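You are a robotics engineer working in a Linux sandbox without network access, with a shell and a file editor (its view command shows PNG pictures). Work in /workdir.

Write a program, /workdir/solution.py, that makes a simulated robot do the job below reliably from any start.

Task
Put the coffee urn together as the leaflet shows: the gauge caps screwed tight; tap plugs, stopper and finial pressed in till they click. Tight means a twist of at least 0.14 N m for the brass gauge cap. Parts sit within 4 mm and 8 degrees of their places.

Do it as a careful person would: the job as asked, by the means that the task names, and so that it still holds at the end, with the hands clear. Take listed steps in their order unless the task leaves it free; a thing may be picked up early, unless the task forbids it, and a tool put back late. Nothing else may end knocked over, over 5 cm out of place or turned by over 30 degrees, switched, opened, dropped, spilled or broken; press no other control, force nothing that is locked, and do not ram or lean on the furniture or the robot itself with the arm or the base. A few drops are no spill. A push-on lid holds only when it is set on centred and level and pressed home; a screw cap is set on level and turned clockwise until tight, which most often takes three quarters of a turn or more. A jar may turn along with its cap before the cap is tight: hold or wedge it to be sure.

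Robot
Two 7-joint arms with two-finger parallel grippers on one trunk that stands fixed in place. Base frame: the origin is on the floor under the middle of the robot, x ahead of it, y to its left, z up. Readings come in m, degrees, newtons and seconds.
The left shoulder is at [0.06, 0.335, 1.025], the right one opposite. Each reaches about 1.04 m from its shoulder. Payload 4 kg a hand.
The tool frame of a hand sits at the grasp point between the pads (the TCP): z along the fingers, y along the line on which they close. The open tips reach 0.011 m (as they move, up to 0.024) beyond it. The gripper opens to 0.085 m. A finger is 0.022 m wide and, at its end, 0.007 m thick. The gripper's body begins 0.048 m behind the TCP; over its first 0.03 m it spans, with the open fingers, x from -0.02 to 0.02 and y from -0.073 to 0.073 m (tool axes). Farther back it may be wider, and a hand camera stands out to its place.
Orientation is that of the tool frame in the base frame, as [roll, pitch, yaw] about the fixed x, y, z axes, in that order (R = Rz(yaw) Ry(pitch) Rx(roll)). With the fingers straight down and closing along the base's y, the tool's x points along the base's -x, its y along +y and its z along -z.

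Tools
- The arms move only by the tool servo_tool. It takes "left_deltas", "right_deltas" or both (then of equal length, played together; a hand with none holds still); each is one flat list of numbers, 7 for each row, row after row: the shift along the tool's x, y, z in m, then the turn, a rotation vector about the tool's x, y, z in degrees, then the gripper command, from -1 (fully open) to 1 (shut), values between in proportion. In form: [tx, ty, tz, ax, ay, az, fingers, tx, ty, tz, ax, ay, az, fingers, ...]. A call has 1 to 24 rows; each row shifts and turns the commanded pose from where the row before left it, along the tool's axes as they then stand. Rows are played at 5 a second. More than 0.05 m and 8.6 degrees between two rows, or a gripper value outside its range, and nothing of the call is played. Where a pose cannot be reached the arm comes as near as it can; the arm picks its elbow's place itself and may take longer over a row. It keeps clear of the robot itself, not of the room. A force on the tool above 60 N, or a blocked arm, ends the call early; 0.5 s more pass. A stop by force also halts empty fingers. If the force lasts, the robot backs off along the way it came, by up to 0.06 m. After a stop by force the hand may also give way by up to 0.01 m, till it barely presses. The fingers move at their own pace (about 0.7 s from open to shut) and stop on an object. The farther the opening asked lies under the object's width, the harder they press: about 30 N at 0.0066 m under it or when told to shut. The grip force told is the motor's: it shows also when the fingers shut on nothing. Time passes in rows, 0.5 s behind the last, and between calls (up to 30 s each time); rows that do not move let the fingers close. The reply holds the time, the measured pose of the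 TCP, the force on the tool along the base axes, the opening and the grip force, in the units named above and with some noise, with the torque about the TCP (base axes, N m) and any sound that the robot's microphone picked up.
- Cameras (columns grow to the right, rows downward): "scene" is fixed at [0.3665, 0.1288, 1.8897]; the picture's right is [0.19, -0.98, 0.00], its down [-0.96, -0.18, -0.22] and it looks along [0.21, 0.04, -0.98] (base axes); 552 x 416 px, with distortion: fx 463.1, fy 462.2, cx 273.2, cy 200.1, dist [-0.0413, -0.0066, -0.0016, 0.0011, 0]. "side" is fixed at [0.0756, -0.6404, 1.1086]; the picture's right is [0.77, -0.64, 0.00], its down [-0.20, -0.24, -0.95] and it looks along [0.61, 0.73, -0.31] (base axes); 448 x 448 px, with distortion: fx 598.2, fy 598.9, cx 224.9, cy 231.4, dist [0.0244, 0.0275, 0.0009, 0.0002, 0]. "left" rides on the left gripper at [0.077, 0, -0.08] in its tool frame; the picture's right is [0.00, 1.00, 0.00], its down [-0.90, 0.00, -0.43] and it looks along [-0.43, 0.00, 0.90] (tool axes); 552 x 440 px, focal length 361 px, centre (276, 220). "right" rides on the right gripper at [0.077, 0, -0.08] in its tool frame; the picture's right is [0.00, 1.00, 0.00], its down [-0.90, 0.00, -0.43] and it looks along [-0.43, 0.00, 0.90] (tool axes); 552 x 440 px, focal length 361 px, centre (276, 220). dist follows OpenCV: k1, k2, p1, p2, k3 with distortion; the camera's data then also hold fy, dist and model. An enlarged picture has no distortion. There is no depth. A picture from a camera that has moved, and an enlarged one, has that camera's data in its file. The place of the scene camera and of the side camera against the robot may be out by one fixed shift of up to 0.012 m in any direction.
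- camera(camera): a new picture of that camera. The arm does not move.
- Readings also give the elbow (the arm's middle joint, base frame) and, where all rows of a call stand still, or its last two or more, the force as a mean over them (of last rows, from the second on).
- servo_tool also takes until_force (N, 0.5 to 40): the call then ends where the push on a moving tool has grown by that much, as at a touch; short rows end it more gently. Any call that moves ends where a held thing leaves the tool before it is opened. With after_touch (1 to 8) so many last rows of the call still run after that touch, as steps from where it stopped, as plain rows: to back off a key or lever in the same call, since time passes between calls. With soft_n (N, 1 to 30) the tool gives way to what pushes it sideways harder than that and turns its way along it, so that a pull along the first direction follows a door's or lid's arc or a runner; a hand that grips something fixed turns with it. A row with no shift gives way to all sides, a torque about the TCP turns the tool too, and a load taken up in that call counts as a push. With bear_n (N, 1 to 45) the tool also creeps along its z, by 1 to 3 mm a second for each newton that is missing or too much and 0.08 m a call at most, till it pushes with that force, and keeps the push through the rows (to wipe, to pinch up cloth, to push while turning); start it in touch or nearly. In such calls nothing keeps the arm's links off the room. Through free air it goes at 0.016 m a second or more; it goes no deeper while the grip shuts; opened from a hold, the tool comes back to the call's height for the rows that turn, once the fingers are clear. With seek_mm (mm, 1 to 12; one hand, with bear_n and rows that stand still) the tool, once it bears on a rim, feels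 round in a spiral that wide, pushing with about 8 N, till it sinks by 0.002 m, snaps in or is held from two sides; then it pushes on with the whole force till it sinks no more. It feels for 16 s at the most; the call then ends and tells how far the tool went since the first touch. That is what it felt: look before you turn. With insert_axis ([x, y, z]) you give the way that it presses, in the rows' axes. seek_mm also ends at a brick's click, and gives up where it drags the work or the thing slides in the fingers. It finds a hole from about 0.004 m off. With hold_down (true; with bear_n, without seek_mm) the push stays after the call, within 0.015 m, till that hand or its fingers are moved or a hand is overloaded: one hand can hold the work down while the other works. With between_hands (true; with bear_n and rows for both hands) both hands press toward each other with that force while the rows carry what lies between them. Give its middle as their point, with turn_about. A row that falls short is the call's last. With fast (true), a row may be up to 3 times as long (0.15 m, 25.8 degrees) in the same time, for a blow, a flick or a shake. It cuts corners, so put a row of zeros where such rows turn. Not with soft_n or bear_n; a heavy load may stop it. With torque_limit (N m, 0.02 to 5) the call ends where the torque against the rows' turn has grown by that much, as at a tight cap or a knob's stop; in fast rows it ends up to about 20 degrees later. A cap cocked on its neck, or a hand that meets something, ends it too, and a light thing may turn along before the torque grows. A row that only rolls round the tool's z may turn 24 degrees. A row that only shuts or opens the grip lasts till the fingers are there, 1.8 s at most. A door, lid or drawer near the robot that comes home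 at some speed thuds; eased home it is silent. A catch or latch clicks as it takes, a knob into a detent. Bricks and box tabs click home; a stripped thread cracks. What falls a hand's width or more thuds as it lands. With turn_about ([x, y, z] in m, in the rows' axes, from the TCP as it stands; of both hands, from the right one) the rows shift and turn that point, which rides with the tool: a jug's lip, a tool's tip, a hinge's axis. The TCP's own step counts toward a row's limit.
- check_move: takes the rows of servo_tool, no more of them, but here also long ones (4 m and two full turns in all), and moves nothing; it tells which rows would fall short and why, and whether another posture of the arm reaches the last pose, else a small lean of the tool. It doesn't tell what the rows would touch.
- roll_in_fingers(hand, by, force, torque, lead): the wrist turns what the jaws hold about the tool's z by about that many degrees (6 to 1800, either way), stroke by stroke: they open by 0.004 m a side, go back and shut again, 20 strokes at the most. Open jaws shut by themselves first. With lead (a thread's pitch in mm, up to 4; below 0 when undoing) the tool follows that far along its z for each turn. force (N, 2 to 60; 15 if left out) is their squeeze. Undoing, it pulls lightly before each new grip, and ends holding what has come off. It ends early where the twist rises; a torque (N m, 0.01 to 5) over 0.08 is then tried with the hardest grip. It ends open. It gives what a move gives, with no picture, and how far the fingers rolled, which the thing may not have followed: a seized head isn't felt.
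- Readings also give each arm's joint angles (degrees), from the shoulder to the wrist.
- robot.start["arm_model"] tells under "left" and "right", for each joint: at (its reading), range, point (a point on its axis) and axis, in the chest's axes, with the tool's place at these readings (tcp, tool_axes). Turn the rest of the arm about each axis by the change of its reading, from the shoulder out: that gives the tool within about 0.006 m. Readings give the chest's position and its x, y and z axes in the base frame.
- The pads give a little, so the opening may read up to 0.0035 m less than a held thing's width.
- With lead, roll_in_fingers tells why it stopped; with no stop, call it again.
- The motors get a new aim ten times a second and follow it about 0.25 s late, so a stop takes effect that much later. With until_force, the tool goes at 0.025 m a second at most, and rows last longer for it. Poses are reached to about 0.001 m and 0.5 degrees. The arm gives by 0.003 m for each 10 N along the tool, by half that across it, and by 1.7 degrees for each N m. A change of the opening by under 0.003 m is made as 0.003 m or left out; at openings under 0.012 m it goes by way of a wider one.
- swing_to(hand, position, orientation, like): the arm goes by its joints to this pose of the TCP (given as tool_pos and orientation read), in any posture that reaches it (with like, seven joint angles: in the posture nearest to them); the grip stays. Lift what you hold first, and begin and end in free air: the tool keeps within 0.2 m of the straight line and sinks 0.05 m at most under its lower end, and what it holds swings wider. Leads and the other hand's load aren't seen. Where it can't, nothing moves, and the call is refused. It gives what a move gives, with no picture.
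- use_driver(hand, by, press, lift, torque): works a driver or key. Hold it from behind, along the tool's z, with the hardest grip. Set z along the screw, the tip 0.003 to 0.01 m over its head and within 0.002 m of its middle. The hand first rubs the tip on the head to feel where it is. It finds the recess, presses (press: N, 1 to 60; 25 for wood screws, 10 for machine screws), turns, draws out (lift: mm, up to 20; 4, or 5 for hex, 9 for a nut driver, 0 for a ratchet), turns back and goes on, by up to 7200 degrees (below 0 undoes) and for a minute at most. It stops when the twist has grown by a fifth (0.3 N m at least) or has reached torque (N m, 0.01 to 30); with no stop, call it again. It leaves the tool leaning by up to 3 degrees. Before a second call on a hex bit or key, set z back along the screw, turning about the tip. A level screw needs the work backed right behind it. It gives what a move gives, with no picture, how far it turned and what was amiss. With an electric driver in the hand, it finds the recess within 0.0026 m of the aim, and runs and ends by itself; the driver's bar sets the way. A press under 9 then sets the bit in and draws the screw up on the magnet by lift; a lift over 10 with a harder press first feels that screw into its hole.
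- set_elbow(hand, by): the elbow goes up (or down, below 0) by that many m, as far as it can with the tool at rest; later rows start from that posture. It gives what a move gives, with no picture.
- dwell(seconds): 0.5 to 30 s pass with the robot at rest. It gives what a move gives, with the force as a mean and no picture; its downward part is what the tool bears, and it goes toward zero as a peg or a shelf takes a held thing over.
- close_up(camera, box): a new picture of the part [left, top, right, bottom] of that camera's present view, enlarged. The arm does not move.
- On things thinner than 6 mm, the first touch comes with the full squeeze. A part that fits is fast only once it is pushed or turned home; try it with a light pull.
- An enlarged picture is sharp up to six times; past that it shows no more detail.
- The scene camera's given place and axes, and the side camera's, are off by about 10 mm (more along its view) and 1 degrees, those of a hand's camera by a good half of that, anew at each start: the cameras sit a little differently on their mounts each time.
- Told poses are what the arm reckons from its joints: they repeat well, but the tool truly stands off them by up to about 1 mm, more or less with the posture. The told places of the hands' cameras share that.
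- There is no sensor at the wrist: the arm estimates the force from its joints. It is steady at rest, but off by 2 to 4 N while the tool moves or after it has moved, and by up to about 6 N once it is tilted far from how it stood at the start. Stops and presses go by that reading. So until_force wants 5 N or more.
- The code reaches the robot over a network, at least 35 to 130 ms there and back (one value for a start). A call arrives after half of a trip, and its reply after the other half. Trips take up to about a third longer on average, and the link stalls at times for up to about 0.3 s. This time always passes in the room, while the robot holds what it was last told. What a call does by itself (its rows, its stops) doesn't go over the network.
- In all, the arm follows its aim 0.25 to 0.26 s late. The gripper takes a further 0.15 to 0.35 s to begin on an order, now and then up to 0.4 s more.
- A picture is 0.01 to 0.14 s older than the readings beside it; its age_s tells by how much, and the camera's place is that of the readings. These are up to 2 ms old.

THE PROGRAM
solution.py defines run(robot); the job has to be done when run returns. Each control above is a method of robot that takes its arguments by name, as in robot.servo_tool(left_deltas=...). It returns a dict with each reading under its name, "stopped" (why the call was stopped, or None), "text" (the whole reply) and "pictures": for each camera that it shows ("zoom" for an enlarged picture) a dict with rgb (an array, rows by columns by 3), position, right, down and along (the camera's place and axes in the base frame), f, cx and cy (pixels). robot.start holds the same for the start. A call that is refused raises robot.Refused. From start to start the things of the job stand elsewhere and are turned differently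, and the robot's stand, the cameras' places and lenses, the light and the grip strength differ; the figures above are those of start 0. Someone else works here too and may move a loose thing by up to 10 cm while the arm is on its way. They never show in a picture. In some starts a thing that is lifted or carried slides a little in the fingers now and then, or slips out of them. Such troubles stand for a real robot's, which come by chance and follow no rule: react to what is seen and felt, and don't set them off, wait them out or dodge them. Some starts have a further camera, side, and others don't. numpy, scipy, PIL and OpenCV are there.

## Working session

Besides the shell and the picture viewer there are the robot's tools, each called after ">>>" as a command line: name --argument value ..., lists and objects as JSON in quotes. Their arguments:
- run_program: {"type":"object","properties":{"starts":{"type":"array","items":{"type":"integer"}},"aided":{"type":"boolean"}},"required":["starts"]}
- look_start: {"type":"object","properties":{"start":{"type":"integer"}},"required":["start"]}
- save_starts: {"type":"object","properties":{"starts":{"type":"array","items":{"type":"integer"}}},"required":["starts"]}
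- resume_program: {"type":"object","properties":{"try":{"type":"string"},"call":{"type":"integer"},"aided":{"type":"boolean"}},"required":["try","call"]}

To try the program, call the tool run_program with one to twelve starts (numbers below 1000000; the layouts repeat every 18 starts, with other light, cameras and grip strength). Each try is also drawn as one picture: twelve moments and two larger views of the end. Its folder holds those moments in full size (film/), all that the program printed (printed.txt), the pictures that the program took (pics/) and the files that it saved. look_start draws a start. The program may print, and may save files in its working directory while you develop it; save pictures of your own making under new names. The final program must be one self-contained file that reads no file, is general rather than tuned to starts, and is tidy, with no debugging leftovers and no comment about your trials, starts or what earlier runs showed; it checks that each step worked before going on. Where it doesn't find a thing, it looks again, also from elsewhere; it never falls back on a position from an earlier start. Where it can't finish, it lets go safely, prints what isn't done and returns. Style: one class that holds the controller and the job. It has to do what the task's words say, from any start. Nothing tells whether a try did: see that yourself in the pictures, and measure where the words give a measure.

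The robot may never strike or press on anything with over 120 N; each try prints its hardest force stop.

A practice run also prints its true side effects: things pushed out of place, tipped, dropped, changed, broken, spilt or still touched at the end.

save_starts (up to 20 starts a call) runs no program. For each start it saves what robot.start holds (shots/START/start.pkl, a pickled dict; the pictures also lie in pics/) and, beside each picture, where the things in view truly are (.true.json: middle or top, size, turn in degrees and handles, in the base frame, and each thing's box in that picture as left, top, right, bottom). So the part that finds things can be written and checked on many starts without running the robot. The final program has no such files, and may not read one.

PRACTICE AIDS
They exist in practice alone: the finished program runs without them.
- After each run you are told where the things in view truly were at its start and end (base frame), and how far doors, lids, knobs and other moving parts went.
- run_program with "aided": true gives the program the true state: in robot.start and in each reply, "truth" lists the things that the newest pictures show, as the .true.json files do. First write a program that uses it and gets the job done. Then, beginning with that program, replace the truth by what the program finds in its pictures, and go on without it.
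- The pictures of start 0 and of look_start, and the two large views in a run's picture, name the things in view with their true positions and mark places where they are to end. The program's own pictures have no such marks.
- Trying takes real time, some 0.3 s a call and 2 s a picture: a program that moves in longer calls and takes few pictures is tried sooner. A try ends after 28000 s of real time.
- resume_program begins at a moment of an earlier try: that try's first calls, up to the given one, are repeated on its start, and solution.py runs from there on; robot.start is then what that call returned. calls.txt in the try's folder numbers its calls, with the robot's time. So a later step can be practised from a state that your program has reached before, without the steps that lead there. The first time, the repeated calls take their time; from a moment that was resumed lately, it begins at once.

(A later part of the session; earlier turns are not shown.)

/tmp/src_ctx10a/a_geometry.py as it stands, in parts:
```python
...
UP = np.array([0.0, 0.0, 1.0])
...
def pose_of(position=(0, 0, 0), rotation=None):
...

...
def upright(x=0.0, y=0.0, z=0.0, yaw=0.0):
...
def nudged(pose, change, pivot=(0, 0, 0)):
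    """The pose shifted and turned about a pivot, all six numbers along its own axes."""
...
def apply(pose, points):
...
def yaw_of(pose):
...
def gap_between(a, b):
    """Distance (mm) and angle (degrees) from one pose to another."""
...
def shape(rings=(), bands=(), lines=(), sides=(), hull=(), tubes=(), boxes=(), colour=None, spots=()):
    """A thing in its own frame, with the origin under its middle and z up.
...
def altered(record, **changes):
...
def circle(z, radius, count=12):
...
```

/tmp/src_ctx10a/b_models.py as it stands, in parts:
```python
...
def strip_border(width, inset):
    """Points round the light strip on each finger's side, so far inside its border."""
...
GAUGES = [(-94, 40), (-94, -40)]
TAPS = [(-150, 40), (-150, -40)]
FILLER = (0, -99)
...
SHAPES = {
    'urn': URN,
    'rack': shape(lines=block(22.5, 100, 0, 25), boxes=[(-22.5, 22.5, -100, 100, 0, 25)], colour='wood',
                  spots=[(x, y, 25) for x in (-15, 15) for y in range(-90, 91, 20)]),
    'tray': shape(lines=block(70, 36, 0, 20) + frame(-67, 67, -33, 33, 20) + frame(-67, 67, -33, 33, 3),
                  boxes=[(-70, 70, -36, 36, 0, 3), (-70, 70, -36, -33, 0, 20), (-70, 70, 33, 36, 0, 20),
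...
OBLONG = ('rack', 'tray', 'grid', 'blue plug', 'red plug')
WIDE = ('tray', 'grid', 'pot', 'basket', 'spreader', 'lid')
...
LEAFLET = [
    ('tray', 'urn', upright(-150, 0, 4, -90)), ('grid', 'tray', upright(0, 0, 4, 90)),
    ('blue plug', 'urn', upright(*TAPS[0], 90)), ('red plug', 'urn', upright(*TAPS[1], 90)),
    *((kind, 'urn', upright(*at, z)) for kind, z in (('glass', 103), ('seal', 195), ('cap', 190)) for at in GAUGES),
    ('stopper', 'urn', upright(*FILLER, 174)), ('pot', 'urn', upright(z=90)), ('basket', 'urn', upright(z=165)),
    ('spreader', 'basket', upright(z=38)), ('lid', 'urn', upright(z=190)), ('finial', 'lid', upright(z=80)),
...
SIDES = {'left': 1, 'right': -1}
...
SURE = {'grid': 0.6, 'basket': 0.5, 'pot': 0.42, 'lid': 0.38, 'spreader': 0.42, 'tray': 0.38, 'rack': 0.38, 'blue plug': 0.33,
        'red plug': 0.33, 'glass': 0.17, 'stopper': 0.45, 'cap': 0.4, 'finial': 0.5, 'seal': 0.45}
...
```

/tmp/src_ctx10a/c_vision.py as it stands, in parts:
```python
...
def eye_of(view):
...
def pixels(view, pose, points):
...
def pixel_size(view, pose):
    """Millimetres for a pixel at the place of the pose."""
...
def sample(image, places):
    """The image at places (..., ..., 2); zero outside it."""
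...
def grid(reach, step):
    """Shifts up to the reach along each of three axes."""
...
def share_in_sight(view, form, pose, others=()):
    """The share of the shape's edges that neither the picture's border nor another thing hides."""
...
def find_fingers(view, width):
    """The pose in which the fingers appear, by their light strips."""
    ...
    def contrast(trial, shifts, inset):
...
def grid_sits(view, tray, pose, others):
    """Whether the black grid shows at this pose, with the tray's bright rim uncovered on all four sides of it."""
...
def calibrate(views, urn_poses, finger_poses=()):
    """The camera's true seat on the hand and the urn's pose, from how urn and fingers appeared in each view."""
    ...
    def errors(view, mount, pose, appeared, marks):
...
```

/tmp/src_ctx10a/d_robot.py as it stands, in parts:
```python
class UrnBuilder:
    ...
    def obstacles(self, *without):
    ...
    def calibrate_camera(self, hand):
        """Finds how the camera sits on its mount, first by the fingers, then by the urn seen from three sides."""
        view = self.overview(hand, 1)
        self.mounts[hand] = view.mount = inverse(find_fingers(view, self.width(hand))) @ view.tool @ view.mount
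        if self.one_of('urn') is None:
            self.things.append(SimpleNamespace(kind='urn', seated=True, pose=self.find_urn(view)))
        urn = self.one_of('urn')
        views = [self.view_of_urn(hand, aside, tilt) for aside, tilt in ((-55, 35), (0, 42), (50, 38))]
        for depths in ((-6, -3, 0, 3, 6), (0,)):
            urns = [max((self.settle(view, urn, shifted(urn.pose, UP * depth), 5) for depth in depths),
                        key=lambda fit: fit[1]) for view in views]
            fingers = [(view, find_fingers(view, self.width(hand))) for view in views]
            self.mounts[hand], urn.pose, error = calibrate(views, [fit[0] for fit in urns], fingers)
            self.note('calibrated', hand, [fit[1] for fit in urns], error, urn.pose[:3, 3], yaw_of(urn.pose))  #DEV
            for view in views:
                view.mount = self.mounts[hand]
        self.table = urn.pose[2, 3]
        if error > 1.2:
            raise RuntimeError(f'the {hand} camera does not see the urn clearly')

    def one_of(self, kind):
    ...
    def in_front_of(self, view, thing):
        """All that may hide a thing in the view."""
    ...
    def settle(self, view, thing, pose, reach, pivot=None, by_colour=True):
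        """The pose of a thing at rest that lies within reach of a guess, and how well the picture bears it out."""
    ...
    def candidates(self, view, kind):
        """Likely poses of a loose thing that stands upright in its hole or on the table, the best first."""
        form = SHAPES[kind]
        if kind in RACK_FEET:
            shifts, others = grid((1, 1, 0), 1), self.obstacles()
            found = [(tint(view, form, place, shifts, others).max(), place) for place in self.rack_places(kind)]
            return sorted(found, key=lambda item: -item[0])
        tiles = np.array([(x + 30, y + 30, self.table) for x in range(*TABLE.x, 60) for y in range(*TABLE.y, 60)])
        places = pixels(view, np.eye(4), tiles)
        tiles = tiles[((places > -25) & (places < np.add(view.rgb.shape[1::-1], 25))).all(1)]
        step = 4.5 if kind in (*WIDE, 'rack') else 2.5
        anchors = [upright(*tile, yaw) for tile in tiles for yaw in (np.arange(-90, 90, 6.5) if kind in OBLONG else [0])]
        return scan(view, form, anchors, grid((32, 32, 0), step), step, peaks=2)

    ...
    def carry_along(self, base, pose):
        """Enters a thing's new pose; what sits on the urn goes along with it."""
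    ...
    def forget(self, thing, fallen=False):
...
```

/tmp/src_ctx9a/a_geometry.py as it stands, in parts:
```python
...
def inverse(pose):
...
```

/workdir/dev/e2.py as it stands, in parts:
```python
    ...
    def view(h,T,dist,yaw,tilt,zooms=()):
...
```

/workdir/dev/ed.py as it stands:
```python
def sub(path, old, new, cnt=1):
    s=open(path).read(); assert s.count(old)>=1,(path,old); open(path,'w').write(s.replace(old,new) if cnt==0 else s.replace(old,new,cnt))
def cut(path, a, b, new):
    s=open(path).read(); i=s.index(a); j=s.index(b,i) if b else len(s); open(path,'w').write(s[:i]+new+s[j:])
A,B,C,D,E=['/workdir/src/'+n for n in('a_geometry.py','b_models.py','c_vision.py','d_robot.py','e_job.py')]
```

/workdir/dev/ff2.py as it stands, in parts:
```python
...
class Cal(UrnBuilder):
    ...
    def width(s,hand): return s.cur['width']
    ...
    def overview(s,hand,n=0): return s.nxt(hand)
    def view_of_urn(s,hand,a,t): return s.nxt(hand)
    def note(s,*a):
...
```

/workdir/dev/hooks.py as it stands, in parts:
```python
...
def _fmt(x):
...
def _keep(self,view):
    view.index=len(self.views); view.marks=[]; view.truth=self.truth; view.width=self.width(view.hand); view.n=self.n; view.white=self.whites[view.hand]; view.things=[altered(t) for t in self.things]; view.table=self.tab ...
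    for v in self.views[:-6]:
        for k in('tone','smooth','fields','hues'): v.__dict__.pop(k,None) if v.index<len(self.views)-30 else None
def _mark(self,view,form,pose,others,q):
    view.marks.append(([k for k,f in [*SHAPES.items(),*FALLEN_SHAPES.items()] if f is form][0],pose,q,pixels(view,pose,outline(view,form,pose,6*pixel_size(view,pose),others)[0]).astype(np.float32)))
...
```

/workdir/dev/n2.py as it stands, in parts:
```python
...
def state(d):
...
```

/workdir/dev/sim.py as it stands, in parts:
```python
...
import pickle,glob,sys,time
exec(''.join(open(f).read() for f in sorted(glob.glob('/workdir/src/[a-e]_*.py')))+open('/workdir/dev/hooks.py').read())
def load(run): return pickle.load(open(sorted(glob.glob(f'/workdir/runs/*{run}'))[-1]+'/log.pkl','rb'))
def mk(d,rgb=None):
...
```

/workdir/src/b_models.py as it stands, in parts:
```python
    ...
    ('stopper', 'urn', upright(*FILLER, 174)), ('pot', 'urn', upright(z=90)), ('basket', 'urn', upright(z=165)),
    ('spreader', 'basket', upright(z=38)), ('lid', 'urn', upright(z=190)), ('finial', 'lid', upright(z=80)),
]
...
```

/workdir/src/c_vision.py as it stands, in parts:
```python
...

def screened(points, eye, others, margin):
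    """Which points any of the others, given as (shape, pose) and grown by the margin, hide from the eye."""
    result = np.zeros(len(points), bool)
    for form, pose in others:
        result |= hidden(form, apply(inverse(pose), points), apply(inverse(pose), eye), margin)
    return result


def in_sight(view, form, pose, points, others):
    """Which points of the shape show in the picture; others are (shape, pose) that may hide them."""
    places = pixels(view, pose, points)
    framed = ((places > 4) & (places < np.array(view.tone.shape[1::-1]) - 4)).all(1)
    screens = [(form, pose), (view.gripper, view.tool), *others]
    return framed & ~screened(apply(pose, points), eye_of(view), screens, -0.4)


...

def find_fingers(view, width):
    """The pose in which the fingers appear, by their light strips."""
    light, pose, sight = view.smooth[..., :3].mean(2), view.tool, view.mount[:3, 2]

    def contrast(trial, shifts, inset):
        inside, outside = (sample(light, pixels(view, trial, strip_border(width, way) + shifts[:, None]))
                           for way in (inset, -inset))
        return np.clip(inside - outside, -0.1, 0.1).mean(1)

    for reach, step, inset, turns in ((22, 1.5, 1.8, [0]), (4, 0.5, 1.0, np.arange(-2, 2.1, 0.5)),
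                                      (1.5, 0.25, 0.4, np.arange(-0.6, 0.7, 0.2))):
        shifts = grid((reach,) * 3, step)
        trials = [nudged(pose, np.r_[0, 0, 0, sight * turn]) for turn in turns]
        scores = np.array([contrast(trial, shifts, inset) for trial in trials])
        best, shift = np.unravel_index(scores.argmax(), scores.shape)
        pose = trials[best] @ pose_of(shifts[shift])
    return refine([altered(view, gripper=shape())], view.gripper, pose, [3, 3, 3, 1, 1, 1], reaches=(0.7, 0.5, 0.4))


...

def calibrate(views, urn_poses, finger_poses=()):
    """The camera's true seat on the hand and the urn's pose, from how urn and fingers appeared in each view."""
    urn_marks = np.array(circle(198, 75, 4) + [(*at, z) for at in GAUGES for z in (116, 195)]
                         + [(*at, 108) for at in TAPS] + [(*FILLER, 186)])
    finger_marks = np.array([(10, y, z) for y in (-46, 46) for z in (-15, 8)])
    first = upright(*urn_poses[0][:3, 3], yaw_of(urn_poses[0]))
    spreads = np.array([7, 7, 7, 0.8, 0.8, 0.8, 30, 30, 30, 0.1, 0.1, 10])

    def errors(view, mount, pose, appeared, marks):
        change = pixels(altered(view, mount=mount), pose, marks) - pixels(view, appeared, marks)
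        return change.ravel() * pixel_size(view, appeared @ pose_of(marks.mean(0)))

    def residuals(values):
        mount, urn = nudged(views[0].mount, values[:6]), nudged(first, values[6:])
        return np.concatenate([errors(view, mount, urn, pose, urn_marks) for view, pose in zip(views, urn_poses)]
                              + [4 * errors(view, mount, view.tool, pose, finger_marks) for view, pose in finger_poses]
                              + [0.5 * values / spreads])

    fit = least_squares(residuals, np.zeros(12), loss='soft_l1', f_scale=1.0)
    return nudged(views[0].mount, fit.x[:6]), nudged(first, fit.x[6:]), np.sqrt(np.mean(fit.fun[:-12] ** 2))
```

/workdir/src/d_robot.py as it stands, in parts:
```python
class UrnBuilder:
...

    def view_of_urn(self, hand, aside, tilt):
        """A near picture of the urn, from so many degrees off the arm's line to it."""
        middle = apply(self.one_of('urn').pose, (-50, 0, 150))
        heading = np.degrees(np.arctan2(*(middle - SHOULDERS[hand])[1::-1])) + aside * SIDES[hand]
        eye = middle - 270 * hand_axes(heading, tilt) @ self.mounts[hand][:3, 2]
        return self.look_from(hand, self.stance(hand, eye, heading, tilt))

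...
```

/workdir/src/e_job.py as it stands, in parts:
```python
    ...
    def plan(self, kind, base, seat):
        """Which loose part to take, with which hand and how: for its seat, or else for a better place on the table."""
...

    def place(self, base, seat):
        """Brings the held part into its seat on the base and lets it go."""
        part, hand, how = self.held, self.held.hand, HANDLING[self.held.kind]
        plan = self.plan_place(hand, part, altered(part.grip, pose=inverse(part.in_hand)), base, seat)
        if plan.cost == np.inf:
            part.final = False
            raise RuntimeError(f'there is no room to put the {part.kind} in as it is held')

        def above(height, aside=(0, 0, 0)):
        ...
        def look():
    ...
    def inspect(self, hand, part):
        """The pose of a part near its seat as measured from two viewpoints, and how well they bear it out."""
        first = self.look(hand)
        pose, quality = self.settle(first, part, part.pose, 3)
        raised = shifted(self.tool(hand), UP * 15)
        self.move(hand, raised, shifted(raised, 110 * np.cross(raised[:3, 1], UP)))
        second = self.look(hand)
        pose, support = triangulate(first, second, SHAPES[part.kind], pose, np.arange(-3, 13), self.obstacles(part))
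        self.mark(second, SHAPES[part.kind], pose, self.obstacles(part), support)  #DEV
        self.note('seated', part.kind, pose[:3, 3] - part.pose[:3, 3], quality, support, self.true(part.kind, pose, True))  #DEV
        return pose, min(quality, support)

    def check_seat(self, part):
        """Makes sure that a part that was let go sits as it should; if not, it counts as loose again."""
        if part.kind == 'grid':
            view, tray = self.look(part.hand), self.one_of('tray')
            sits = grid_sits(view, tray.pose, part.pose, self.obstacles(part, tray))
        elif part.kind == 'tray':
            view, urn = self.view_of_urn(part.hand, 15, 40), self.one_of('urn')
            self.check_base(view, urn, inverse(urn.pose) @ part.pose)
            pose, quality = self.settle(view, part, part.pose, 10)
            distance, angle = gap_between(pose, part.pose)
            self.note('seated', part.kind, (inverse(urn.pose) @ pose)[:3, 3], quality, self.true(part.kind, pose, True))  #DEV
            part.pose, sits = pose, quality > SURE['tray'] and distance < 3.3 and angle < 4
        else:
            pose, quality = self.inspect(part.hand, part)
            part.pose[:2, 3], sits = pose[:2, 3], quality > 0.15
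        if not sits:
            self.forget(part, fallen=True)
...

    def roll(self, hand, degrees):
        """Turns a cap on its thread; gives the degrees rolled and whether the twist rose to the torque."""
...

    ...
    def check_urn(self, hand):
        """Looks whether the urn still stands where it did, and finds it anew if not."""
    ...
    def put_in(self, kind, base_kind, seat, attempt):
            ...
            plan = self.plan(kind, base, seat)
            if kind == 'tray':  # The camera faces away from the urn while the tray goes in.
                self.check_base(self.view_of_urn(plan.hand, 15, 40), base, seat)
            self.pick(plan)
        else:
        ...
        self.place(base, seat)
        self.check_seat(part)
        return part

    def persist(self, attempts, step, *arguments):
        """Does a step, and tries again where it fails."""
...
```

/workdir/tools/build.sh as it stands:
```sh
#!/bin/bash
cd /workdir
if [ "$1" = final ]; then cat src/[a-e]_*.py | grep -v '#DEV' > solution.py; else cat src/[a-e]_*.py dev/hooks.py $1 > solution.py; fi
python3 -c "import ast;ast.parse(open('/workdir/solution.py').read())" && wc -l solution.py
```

```bash
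cd /workdir; cat > /tmp/e.py <<'E'
exec(open('/workdir/dev/ed.py').read())
sub(C,'''        inside, outside = (sample(light, pixels(view, trial, strip_border(width, way) + shifts[:, None]))
                           for way in (inset, -inset))
        return np.clip(inside - outside, -0.1, 0.1).mean(1)
''','''        inside, outside = (pixels(view, trial, strip_border(width, way) + shifts[:, None]) for way in (inset, -inset))
        steps, seen = np.clip(sample(light, inside) - sample(light, outside), -0.1, 0.1), framed(view, outside, 2)
        return np.where(seen, steps, 0.05).mean(1)
''')
sub(C,'''    places = pixels(view, pose, points)
    framed = ((places > 4) & (places < np.array(view.tone.shape[1::-1]) - 4)).all(1)
    screens = [(form, pose), (view.gripper, view.tool), *others]
    return framed & ~screened(apply(pose, points), eye_of(view), screens, -0.4)
''','''    screens = [(form, pose), (view.gripper, view.tool), *others]
    return framed(view, pixels(view, pose, points), 4) & ~screened(apply(pose, points), eye_of(view), screens, -0.4)
''')
sub(C,'''def screened(points''','''def framed(view, places, margin):
    """Which places lie inside the picture by the margin."""
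    return ((places > margin) & (places < np.subtract(view.rgb.shape[1::-1], margin))).all(-1)


def screened(points''')
sub(D,'''        places = pixels(view, np.eye(4), tiles)
        tiles = tiles[((places > -25) & (places < np.add(view.rgb.shape[1::-1], 25))).all(1)]
''','''        tiles = tiles[framed(view, pixels(view, np.eye(4), tiles), -25)]
''')
E
python3 /tmp/e.py; export OMP_NUM_THREADS=1 OPENBLAS_NUM_THREADS=1; python3 dev/ff1.py; python3 dev/ff2.py 5 6 13 15 1 121 122 123 129 132
```

```text
12 told 85.3 [-3.2 6.2 16.7] [-0.2 -0.2 0.4]
12 final 85.3 [-3.0 6.2 16.6] [-0.3 -0.2 0.5]
13 told 85.3 [-3.6 6.3 16.7] [-0.2 0.0 0.4]
13 final 85.3 [-3.1 6.1 16.7] [-0.3 -0.2 0.5]
14 told 85.3 [-2.0 6.8 15.7] [0.0 -0.2 1.5]
14 final 85.3 [-0.1 7.4 14.7] [0.2 -0.7 2.7]
15 told 85.3 [-3.3 6.1 16.6] [-0.3 -0.0 0.5]
15 final 85.3 [-2.8 6.2 16.6] [-0.3 -0.3 0.6]
32_start5 l e0.14 0.14 urn[-0.7 -0.0 -0.5] yaw-0.08 m[0.6 -1.2 7.7][-0.1 0.0 -0.1] | r e0.46 0.46 urn[0.5 -0.3 0.5] yaw 0.05 m[4.1 1.3 -3.0][0.9 0.1 -0.0]
32_start6 l e0.12 0.11 urn[-0.1 -0.1 -0.0] yaw-0.05 m[-2.6 -5.9 6.3][-0.6 0.4 0.4] | r e0.22 0.22 urn[0.7 -0.8 0.1] yaw-0.08 m[-5.2 1.3 9.5][0.1 0.4 -0.2]
5_start13 l e0.13 0.12 urn[0.9 -0.7 1.1] yaw-0.04 m[-1.1 -0.6 6.5][0.7 0.0 -0.4] | r e0.48 0.29 urn[-0.7 0.1 -1.0] yaw 0.01 m[-2.2 3.1 13.8][-0.0 -0.4 0.3]
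8_start15 l e0.20 0.20 urn[-0.6 -0.6 -0.7] yaw 0.06 m[0.7 -2.4 -1.9][0.2 -0.4 -0.1] | r e0.96 0.30 urn[-0.6 -0.9 -0.2] yaw-0.49 m[0.8 -3.5 11.2][0.1 -0.1 0.5]
46_start1 l e0.14 0.14 urn[0.0 0.6 -0.1] yaw-0.04 m[0.6 -7.1 0.3][0.1 -0.2 0.1] | r e0.09 0.08 urn[-0.3 -0.0 -0.3] yaw-0.07 m[-2.6 0.6 5.5][-0.1 0.0 -0.1]
_start121 l e0.09 0.08 urn[0.2 0.3 0.1] yaw-0.01 m[-0.6 4.1 0.1][0.6 0.0 0.1] | r e0.13 0.14 urn[0.1 -0.5 -0.1] yaw 0.08 m[1.0 -5.2 6.5][0.2 0.5 0.0]
_start122 l e0.27 0.27 urn[-0.3 -1.4 -0.1] yaw-0.12 m[-4.8 -4.6 9.0][-0.1 -0.3 0.1] | r e0.22 0.22 urn[0.7 -1.0 -0.4] yaw 0.04 m[-0.9 -2.6 10.5][-0.2 0.4 0.1]
_start123 l e0.13 0.13 urn[0.2 0.2 -0.0] yaw-0.07 m[0.4 -3.4 10.1][-0.2 -0.4 -0.1] | r e0.15 0.14 urn[-0.7 -0.3 0.1] yaw 0.05 m[-3.2 -5.0 -1.0][0.3 -0.1 -0.1]
_start129 l e0.17 0.17 urn[-0.3 -0.1 -0.1] yaw-0.09 m[-1.1 -0.3 -11.2][0.4 0.2 0.0] | RAISE | r e1.71 1.73 urn[0.8 -0.7 1.1] yaw-1.00 m[-2.8 6.1 16.6][-0.3 -0.2 0.6]
_start132 l e0.11 0.12 urn[-0.3 0.7 -0.6] yaw-0.15 m[1.0 0.1 -2.9][0.5 -0.6 -0.2] | r e0.17 0.17 urn[0.0 0.3 0.4] yaw-0.03 m[2.5 -5.9 1.9][-0.3 0.4 0.4]
```

```bash
cd /workdir; cat > /tmp/e.py <<'E'
exec(open('/workdir/dev/ed.py').read())
cut(C,'def find_fingers(view, width):','    def contrast(','''def find_fingers(views, width):
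    """The pose in which the fingers appear in the first view, by their light strips in all views laid over it."""
    view = altered(views[0], smooth=np.mean([view.smooth for view in views], 0))
    light, pose, sight = view.smooth[..., :3].mean(2), view.tool, view.mount[:3, 2]

''')
sub(C,'((22, 1.5, 1.8, [0]),','((26, 1.5, 1.8, [0]),')
sub(C,'def calibrate(views, urn_poses, finger_poses=()):\n    """The camera\'s true seat on the hand and the urn\'s pose, from how urn and fingers appeared in each view."""','def calibrate(views, urn_poses, fingers):\n    """The camera\'s true seat on the hand and the urn\'s pose, from how the urn and the fingers appeared."""')
sub(C,'''                              + [4 * errors(view, mount, view.tool, pose, finger_marks) for view, pose in finger_poses]
                              + [0.5 * values / spreads])''','''                              + 3 * [4 * errors(views[0], mount, views[0].tool, fingers, finger_marks)]
                              + [0.5 * values / spreads])''')
sub(D,'inverse(find_fingers(view, self.width(hand)))','inverse(find_fingers([view], self.width(hand)))')
sub(D,'''            fingers = [(view, find_fingers(view, self.width(hand))) for view in views]
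''','''            fingers = find_fingers([*views, view], self.width(hand))
''')
sub(D,'''            for view in views:
                view.mount = self.mounts[hand]
''','''            for each in views:
                each.mount = self.mounts[hand]
''')
E
python3 /tmp/e.py; grep -n "def calibrate_camera" -A22 src/d_robot.py; export OMP_NUM_THREADS=1 OPENBLAS_NUM_THREADS=1; python3 dev/ff2.py 5 6 13 15 1 121 122 123 129 132 131 128
```

```text
269:    def calibrate_camera(self, hand):
270-        """Finds how the camera sits on its mount, first by the fingers, then by the urn seen from three sides."""
271-        view = self.overview(hand, 1)
272-        self.mounts[hand] = view.mount = inverse(find_fingers([view], self.width(hand))) @ view.tool @ view.mount
273-        if self.one_of('urn') is None:
274-            self.things.append(SimpleNamespace(kind='urn', seated=True, pose=self.find_urn(view)))
275-        urn = self.one_of('urn')
276-        views = [self.view_of_urn(hand, aside, tilt) for aside, tilt in ((-55, 35), (0, 42), (50, 38))]
277-        for depths in ((-6, -3, 0, 3, 6), (0,)):
278-            urns = [max((self.settle(view, urn, shifted(urn.pose, UP * depth), 5) for depth in depths),
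279-                        key=lambda fit: fit[1]) for view in views]
280-            fingers = find_fingers([*views, view], self.width(hand))
281-            self.mounts[hand], urn.pose, error = calibrate(views, [fit[0] for fit in urns], fingers)
282-            self.note('calibrated', hand, [fit[1] for fit in urns], error, urn.pose[:3, 3], yaw_of(urn.pose))  #DEV
283-            for each in views:
284-                each.mount = self.mounts[hand]
285-        self.table = urn.pose[2, 3]
286-        if error > 1.2:
287-            raise RuntimeError(f'the {hand} camera does not see the urn clearly')
288-
289-    def one_of(self, kind):
290-        return next((thing for thing in self.things if thing.kind == kind), None)
291-multiprocessing.pool.RemoteTraceback: 
"""
Traceback (most recent call last):
  File "/workdir/dev/ff2.py", line 19, in one
    try: c.calibrate_camera(hand)
         ~~~~~~~~~~~~~~~~~~^^^^^^
  File "<string>", line 1089, in calibrate_camera
  File "<string>", line 714, in find_fingers
  File "<string>", line 707, in contrast
  File "<string>", line 511, in sample
cv2.error: OpenCV(4.12.0) /io/opencv/modules/imgproc/src/imgwarp.cpp:1713: error: (-215:Assertion failed) dst.cols < SHRT_MAX && dst.rows < SHRT_MAX && src.cols < SHRT_MAX && src.rows < SHRT_MAX in function 'remap'

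"""

The above exception was the direct cause of the following exception:

Traceback (most recent call last):
  File "/workdir/dev/ff2.py", line 31, in <module>
    for r in p.imap(one,ds): print(r,flush=True)
             ~~~~~~^^^^^^^^
cv2.error: OpenCV(4.12.0) /io/opencv/modules/imgproc/src/imgwarp.cpp:1713: error: (-215:Assertion failed) dst.cols < SHRT_MAX && dst.rows < SHRT_MAX && src.cols < SHRT_MAX && src.rows < SHRT_MAX in function 'remap'
```

```bash
cd /workdir; cat > /tmp/e.py <<'E'
exec(open('/workdir/dev/ed.py').read())
cut(C,'    for reach, step, inset, turns in ((26','        trials = [nudged(pose, np.r_[0, 0, 0, sight','''    for reach, step, inset, turns in (((20, 18, 27), 1.5, 1.8, [0]), ((4, 4, 4), 0.5, 1.0, np.arange(-2, 2.1, 0.5)),
                                      ((1.5, 1.5, 1.5), 0.25, 0.4, np.arange(-0.6, 0.7, 0.2))):
        shifts = grid(reach, step)
''')
E
python3 /tmp/e.py; export OMP_NUM_THREADS=1 OPENBLAS_NUM_THREADS=1; python3 dev/ff2.py 5 6 13 15 1 121 122 123 129 132 131 128
```

```text
32_start5 l e0.12 0.12 urn[-0.7 -0.0 -0.5] yaw-0.06 m[0.5 -1.2 7.7][-0.1 0.1 -0.1] | r e0.46 0.46 urn[0.5 -0.3 0.4] yaw 0.05 m[4.1 1.3 -3.0][0.9 0.1 -0.0]
32_start6 l e0.08 0.08 urn[-0.1 -0.1 -0.0] yaw-0.04 m[-2.6 -5.8 6.3][-0.6 0.4 0.3] | r e0.21 0.21 urn[0.8 -0.7 0.1] yaw-0.03 m[-5.3 1.3 9.6][0.1 0.4 -0.2]
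5_start13 l e0.12 0.11 urn[0.9 -0.7 1.1] yaw-0.03 m[-1.1 -0.6 6.5][0.7 0.0 -0.5] | r e0.26 0.26 urn[-0.8 0.0 -0.9] yaw-0.02 m[-2.1 3.1 13.8][-0.0 -0.5 0.3]
8_start15 l e0.18 0.19 urn[-0.6 -0.6 -0.7] yaw 0.09 m[0.6 -2.3 -2.0][0.2 -0.4 -0.2] | r e0.29 0.28 urn[-0.6 -0.9 -0.2] yaw-0.54 m[0.9 -3.5 11.1][0.1 -0.1 0.5]
46_start1 l e0.13 0.18 urn[0.0 0.3 -0.4] yaw-0.46 m[1.4 -7.4 0.7][-0.0 -0.3 0.5] | r e0.08 0.08 urn[-0.3 -0.0 -0.3] yaw-0.08 m[-2.6 0.6 5.5][-0.1 0.0 -0.1]
_start121 l e0.08 0.07 urn[0.2 0.3 0.1] yaw-0.01 m[-0.6 4.1 0.1][0.6 0.0 0.1] | r e0.10 0.10 urn[0.1 -0.4 -0.0] yaw 0.13 m[0.8 -5.2 6.5][0.2 0.5 -0.0]
_start122 l e0.21 0.21 urn[-0.3 -1.4 -0.1] yaw-0.08 m[-4.8 -4.6 9.0][-0.1 -0.3 0.1] | r e0.22 0.22 urn[0.7 -1.0 -0.4] yaw 0.02 m[-0.8 -2.6 10.5][-0.2 0.4 0.2]
_start123 l e0.11 0.11 urn[0.2 0.2 -0.1] yaw-0.04 m[0.4 -3.4 10.1][-0.2 -0.4 -0.1] | r e0.14 0.14 urn[-0.7 -0.3 0.1] yaw 0.01 m[-3.1 -4.9 -1.0][0.4 -0.2 -0.1]
_start128 l e0.21 0.21 urn[-1.1 1.0 -2.0] yaw-0.14 m[1.8 -0.1 -11.0][-0.5 0.3 -0.2] | r e0.11 0.10 urn[-1.0 0.7 -0.3] yaw 0.01 m[-10.0 -0.3 -5.9][-0.5 0.6 0.6]
_start129 l e0.15 0.13 urn[-0.3 -0.0 -0.1] yaw-0.06 m[-1.2 -0.2 -11.2][0.4 0.2 -0.0] | r e0.22 0.21 urn[0.8 -0.6 1.1] yaw-0.92 m[-3.0 6.2 16.6][-0.3 -0.2 0.6]
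_start131 l e0.11 0.10 urn[-0.6 0.3 -0.4] yaw-0.05 m[5.6 -2.0 5.5][-0.1 -0.2 -0.5] | r e0.12 0.11 urn[-0.6 2.3 1.6] yaw 0.15 m[-0.7 -7.6 -4.6][-0.7 -0.4 0.5]
_start132 l e0.10 0.10 urn[-0.3 0.7 -0.6] yaw-0.12 m[0.9 0.1 -2.9][0.5 -0.5 -0.2] | r e0.16 0.16 urn[-0.0 0.3 0.5] yaw-0.04 m[2.5 -5.8 1.8][-0.3 0.4 0.4]
```

```bash
cd /workdir; cat > dev/ff3.py <<'E'
exec(open('/workdir/dev/sim.py').read())
for run in ('056_start130','056_start133','055_start127'):
    L=load(run)
    for hand in SIDES:
        ds=[d for d in L if d['hand']==hand and d['f']<400]
        mount=ds[-1]['mount']
        for lo,hi in ((80,90),(38,50),(30,38),(18,30)):
            sel=[d for d in ds[4:] if lo<d['width']<hi and not d['marks'] or lo<d['width']<hi and lo<80][:3]
            out=[]
            for d in sel:
                v=mk(d); v.mount=mount
                p=inverse(v.tool)@find_fingers([v],d['width'])
                out.append(f"w{d['width']:.1f} {_fmt(p[:3,3])}{_fmt(Rotation.from_matrix(p[:3,:3]).as_rotvec(degrees=True))}")
            print(run[-3:],hand,*out,sep='  ')
E
python3 dev/ff3.py
```

```text
130  left
130  left  w40.0 [-0.6 0.1 1.1][0.0 0.1 -0.2]  w41.2 [-0.4 0.0 0.7][-0.0 -0.1 0.1]
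130  left  w31.3 [-1.0 0.2 0.9][0.2 -0.0 -1.4]
130  left  w22.8 [-1.3 0.1 1.9][-0.0 0.2 -0.2]  w23.9 [-1.1 0.1 1.8][0.1 0.0 -0.6]  w22.1 [-1.0 0.1 1.6][0.0 0.0 -0.5]
130  right
130  right  w43.2 [-0.5 -0.0 0.9][-0.0 0.1 -0.2]  w42.8 [-0.4 0.0 0.7][-0.0 0.1 -0.3]  w42.8 [-0.4 0.0 0.6][-0.0 0.1 -0.1]
130  right  w36.1 [-2.3 0.0 3.1][0.0 0.1 -0.6]  w36.1 [-2.3 0.1 3.2][0.1 0.1 -0.9]  w36.1 [-2.3 0.1 3.2][0.1 0.1 -0.9]
130  right  w24.8 [-0.6 0.1 1.0][-0.0 0.1 -0.4]  w19.6 [-1.4 0.2 1.9][0.0 -0.0 -0.9]  w19.6 [-1.4 0.2 2.0][0.0 0.0 -0.8]
133  left
133  left  w40.0 [-0.5 0.1 0.6][-0.0 -0.1 -0.5]  w41.5 [-0.5 0.0 0.6][-0.0 -0.3 -0.2]
133  left  w31.3 [-0.9 0.2 0.8][0.1 -0.1 -1.1]
133  left  w23.2 [-0.6 0.0 1.1][-0.0 -0.3 0.0]  w23.9 [-0.8 0.2 1.6][-0.0 0.2 -0.6]  w22.0 [-0.6 0.2 0.8][0.1 -0.1 -1.0]
133  right
133  right  w43.7 [-0.6 0.0 1.0][-0.0 0.1 -0.2]  w42.8 [-0.2 0.0 -0.0][0.1 -0.1 -0.8]  w42.8 [-0.3 0.0 -0.0][0.2 -0.1 -0.8]
133  right  w36.0 [-2.2 -0.0 2.7][-0.0 0.0 -0.2]  w36.0 [-2.1 0.0 2.9][0.0 -0.0 -0.8]  w36.0 [-2.2 0.0 3.0][0.0 -0.0 -0.8]
133  right  w24.8 [-1.1 0.0 1.7][0.0 0.2 -0.7]  w19.5 [-1.1 0.1 1.3][0.1 -0.0 -1.1]  w19.5 [-1.1 0.1 1.6][0.0 -0.1 -0.7]
127  left
127  left  w40.1 [-0.6 -0.0 0.9][-0.0 -0.2 -0.5]  w42.2 [-0.8 -0.0 1.2][0.0 -0.2 -0.3]
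127  left  w30.9 [-0.4 -0.1 0.8][0.0 -0.2 -0.5]
127  left  w22.8 [-0.2 0.1 0.3][0.2 0.1 -1.0]  w23.5 [-0.3 0.0 0.9][0.1 0.1 -0.6]  w22.1 [-0.8 0.0 1.3][0.1 -0.1 -0.9]
127  right
127  right  w43.2 [-0.4 0.0 0.7][-0.0 0.1 -0.1]  w42.8 [-0.3 0.0 0.6][-0.1 0.1 -0.2]  w42.8 [-0.3 -0.0 0.6][-0.1 0.0 -0.1]
127  right  w36.0 [-2.3 0.0 3.6][0.0 0.0 -0.6]  w36.0 [-2.2 0.1 3.7][0.1 0.1 -0.8]  w36.0 [-2.3 0.1 3.8][0.0 0.1 -0.8]
127  right  w24.5 [-0.6 0.1 1.4][0.0 0.1 -0.6]  w19.7 [-1.5 0.2 2.4][0.1 -0.2 -1.3]  w19.7 [-1.5 0.1 2.1][0.1 0.0 -1.1]
```

```bash
cd /workdir; cat > /tmp/e.py <<'E'
exec(open('/workdir/dev/ed.py').read())
cut(C,'def calibrate(views, urn_poses, fingers):',None,'') if False else None
s=open(C).read(); i=s.index('def calibrate(views, urn_poses, fingers):')
s=s[:i]+'''def calibrate(views, urn_poses, fingers):
    """The camera's true seat on the hand and the urn's pose, from how the urn and the fingers appeared."""
    urn_marks = np.array(circle(198, 75, 4) + [(*at, z) for at in GAUGES for z in (116, 195)]
                         + [(*at, 108) for at in TAPS] + [(*FILLER, 186)])
    finger_marks = np.array([(10, y, z) for y in (-46, 46) for z in (-15, 8)])
    told, first = views[0].mount, upright(*urn_poses[0][:3, 3], yaw_of(urn_poses[0]))
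    # The unknowns: shift and turn of the camera, shift and turn of the urn, and a roll of the fingers' fit.
    spreads = np.array([7, 7, 7, 0.8, 0.8, 0.8, 30, 30, 30, 0.1, 0.1, 10, 0.1])

    def errors(view, mount, pose, appeared, marks):
        change = pixels(altered(view, mount=mount), pose, marks) - pixels(view, appeared, marks)
        return change.ravel() * pixel_size(view, appeared @ pose_of(marks.mean(0)))

    def residuals(values):
        mount, urn = nudged(told, values[:6]), nudged(first, values[6:12])
        rolled = nudged(fingers, np.r_[0, 0, 0, told[:3, 2] * values[12]], finger_marks.mean(0))
        return np.concatenate([errors(view, mount, urn, pose, urn_marks) for view, pose in zip(views, urn_poses)]
                              + 3 * [4 * errors(views[0], mount, views[0].tool, rolled, finger_marks)]
                              + [0.5 * values / spreads])

    fit = least_squares(residuals, np.zeros(13), loss='soft_l1', f_scale=1.0)
    return nudged(told, fit.x[:6]), nudged(first, fit.x[6:12]), np.sqrt(np.mean(fit.fun[:-13] ** 2))
'''
open(C,'w').write(s)
sub(D,'''    def view_of_urn(self, hand, aside, tilt):
        """A near picture of the urn, from so many degrees off the arm's line to it."""
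        middle = apply(self.one_of('urn').pose, (-50, 0, 150))
''','''    def view_of_urn(self, hand, aside=15, tilt=40, beside=0):
        """A near picture of the urn, from so many degrees off the arm's line to it, and aimed so far beside it."""
        middle = apply(self.one_of('urn').pose, (-50, beside, 150))
''')
sub(D,'''then by the urn seen from three sides."""''','''then by the urn seen from four places."""''')
sub(D,'''        views = [self.view_of_urn(hand, aside, tilt) for aside, tilt in ((-55, 35), (0, 42), (50, 38))]
''','''        views = [self.view_of_urn(hand, *where) for where in ((-55, 35, 0), (0, 42, 70), (0, 42, -70), (50, 38, 0))]
''')
sub(D,'if error > 1.2:','if error > 0.8:')
E
python3 /tmp/e.py; sed -n '/def check_base/,/def place/p;/def inspect/,/def roll/p' src/e_job.py | head -5
```

```text
    def check_base(self, view, base, seat):
        """Measures anew the thing that a part goes on; what sits on the urn goes along with it."""
        if share_in_sight(view, SHAPES[base.kind], base.pose, self.in_front_of(view, base)) < 0.22:
            return
        pose, quality = self.settle(view, base, base.pose, 3, seat[:3, 3], by_colour=False)
```

```bash
cd /workdir; cat > /tmp/e.py <<'E'
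exec(open('/workdir/dev/ed.py').read())
sub(B,"('spreader', 'basket', upright(z=38))","('spreader', 'urn', upright(z=203))")
cut(E,'    def check_base(self, view, base, seat):','    def place(self','''    def remeasure(self, view, base, spot):
        """Measures anew, round a spot, the thing that a part goes on; tells whether it is still about there."""
        if share_in_sight(view, SHAPES[base.kind], base.pose, self.in_front_of(view, base)) < 0.22:
            return True
        pose, quality = self.settle(view, base, base.pose, 3, spot, by_colour=False)
        self.note('base', base.kind, apply(pose, spot) - apply(base.pose, spot), yaw_of(pose), quality)  #DEV
        if quality > 0.38:
            self.carry_along(base, pose)
        return quality > 0.38

    def check_base(self, view, base, seat):
        if not self.remeasure(view, base, seat[:3, 3]):
            if base.kind != 'urn':
                self.forget(base, fallen=True)
            raise RuntimeError(f'the {base.kind} is not to be seen where it was')

''')
sub(E,'''        first = self.look(hand)
        pose, quality = self.settle(first, part, part.pose, 3)
''','''        first = self.look(hand)
        if part.kind in WIDE:
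            self.remeasure(first, self.one_of('urn'), UP * 198)
        pose, quality = self.settle(first, part, part.pose, 3)
''')
cut(E,'    def check_seat(self, part):','    def roll(self','''    def sits(self, part):
        """Whether a part that was let go shows in its seat."""
        urn, tray = self.one_of('urn'), self.one_of('tray')
        if part.kind == 'grid':
            return grid_sits(self.look(part.hand), tray.pose, part.pose, self.obstacles(part, tray))
        if part.kind == 'tray':
            view = self.view_of_urn(part.hand)
            self.remeasure(view, urn, (-150, 0, 4))
            pose, quality = self.settle(view, part, part.pose, 10)
            distance, angle = gap_between(pose, part.pose)
            self.note('seated', part.kind, (inverse(urn.pose) @ pose)[:3, 3], quality, self.true(part.kind, pose, True))  #DEV
            part.pose = pose
            return quality > SURE['tray'] and distance < 3.3 and angle < 4
        pose, quality = self.inspect(part.hand, part)
        part.pose[:2, 3] = pose[:2, 3]
        return quality > 0.15 and (part.kind not in WIDE or np.hypot(*(pose - urn.pose)[:2, 3]) < 3.2)

''')
sub(E,'''            if kind == 'tray':  # The camera faces away from the urn while the tray goes in.
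                self.check_base(self.view_of_urn(plan.hand, 15, 40), base, seat)
''','''            if kind in ('tray', 'pot'):  # The urn is out of sight while these go in.
                if attempt:
                    self.check_urn(plan.hand)
                self.check_base(self.view_of_urn(plan.hand), base, seat)
''')
sub(E,'''        self.check_seat(part)
        return part
''','''        if not self.persist(2, lambda _: self.sits(part)):
            self.forget(part, fallen=True)
            raise RuntimeError(f'the {kind} does not sit as it should')
        return part
''')
E
python3 /tmp/e.py; cat dev/n2.py
```

```text
exec(open('/workdir/dev/sim.py').read())
def state(d):
    s=UrnBuilder.__new__(UrnBuilder); s.table=d['table']; s.held=None; s.awkward=[]; s.last_seen={}; s.fallen=set(); s.things=d['things']; return s
def why(s,pts,poses,part):
    out=[]
    P=np.vstack([apply(p,pts) for p in poses]); out.append(('table',round(P[:,2].min()-s.table,1)))
    for t in s.things:
        if t is not part:
            g=min(gaps_to(SHAPES[t.kind],apply(inverse(t.pose),P),5),default=9)
            if g<3: out.append((t.kind,round(g,1)))
    return out
if __name__=='__main__':
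  L=load('050_start116')
  d=[d for d in L if any(t.kind=='red plug' and not t.seated and lean_of(t.pose)>100 and t.pose[1,3]<-100 for t in d['things'])][8]
  s=state(d); part=s.one_of('red plug'); print(part.pose.round(2))
  for g in grips('red plug',True):
    for hand in SIDES:
        a=s.plan_pick(hand,part,g); b=s.plan_place(hand,part,g,s.one_of('urn'),LEAFLET[3][2])
        home=s.one_of('urn').pose@LEAFLET[3][2]@g.pose
        print(g.cost,hand,round(a.cost,1),round(b.cost,1),[why(s,hand_skin(43),[p@g.pose],part) for p in spins('red plug',part.pose) if (p@g.pose)[2,2]<-.4],s.strain(hand,[home]),why(s,hand_skin(43),[home],part))
```

```bash
cd /workdir; cat > /tmp/e.py <<'E'
exec(open('/workdir/dev/ed.py').read())
sub(E,'''        if not self.persist(2, lambda _: self.sits(part)):
            self.forget(part, fallen=True)
            raise RuntimeError(f'the {kind} does not sit as it should')
        return part
''','''        try:
            if self.sits(part):
                return part
            raise RuntimeError(f'the {kind} does not sit as it should')
        except RuntimeError:
            self.forget(part, fallen=True)
            raise
''')
E
python3 /tmp/e.py; cat > dev/n4.py <<'E'
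"""Can each part be taken back out of its seat?"""
exec(open('/workdir/dev/n2.py').read().split("if __name__")[0])
L=load('056_start130'); rng=np.random.default_rng(0)
for k,(kind,bk,seat) in enumerate(LEAFLET):
    n=sum(s[0]==kind for s in LEAFLET[:k+1])
    d=[d for d in L if sum(t.kind==kind and t.seated for t in d['things'])==n][0]
    res=[]
    for trial in range(6):
        s=state({**d,'things':[altered(t,pose=t.pose.copy()) for t in d['things']]}); base=s.one_of(bk)
        part=min((t for t in s.things if t.kind==kind),key=lambda t:gap_between(t.pose,base.pose@seat)[0]); part.seated=False
        s.things=[t for t in s.things if t.kind!=kind or t.seated or t is part]
        a=rng.uniform(0,6.3); r=3*(kind in WIDE and kind not in OBLONG)*(trial>0); part.pose[:3,3]+=(r*np.cos(a),r*np.sin(a),rng.uniform(-1,1)*(trial>0))
        try: p=s.plan(kind,base,seat); res.append(f'{p.hand[0]}{p.cost:.0f}{"" if p.final else "N"}')
        except RuntimeError: res.append('NOROOM')
    print(kind,res)
E
python3 dev/n4.py
```

```text
tray ['r14', 'r14', 'r14', 'r14', 'r14', 'r14']
grid ['r20', 'r20', 'r20', 'r20', 'r20', 'r20']
blue plug ['l3', 'l3', 'l3', 'l3', 'l3', 'l3']
red plug ['l1', 'l1', 'l1', 'l1', 'l1', 'l1']
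glass ['l14', 'l15', 'l16', 'l15', 'l12', 'l16']
glass ['r14', 'r14', 'r13', 'l12', 'r16', 'l12']
seal ['l18', 'l18', 'l16', 'l18', 'l18', 'l17']
seal ['r20', 'r18', 'r19', 'r18', 'r18', 'r18']
cap ['l2', 'l2', 'l2', 'l2', 'l2', 'l2']
cap ['r2', 'r2', 'r2', 'r2', 'r2', 'r2']
stopper ['r16', 'r16', 'r17', 'r17', 'r17', 'r16']
pot ['l8', 'l8', 'l7', 'l9', 'l7', 'l10']
basket ['l2', 'l2', 'l1', 'l3', 'l2', 'l2']
spreader ['l15', 'l18', 'l15', 'l12', 'l16', 'l13']
lid ['l0', 'l0', 'l0', 'l0', 'l0', 'l0']
finial ['l0', 'l0', 'l0', 'l0', 'l0', 'l0']
```

```bash
cd /workdir; python3 - <<'E'
exec(open('/workdir/dev/ed.py').read())
H='/workdir/dev/hooks.py'
sub(H,"self.views.append(view); print","self.views.append(SimpleNamespace(**{k:v for k,v in vars(view).items() if k not in('tone','smooth','fields','hues')})); print")
cut(H,"    for v in self.views[:-6]:","def _mark(","")
E
sed -i 's/if v\[.hand.\]==hand\]\[:4\]/if v["hand"]==hand][:5]/' dev/ff2.py; sed -i 's/def view_of_urn(s,hand,a,t)/def view_of_urn(s,hand,*a)/' dev/ff2.py; tools/build.sh; python3 -m pyflakes solution.py 2>/dev/null | head
```

```text
1877 solution.py
```

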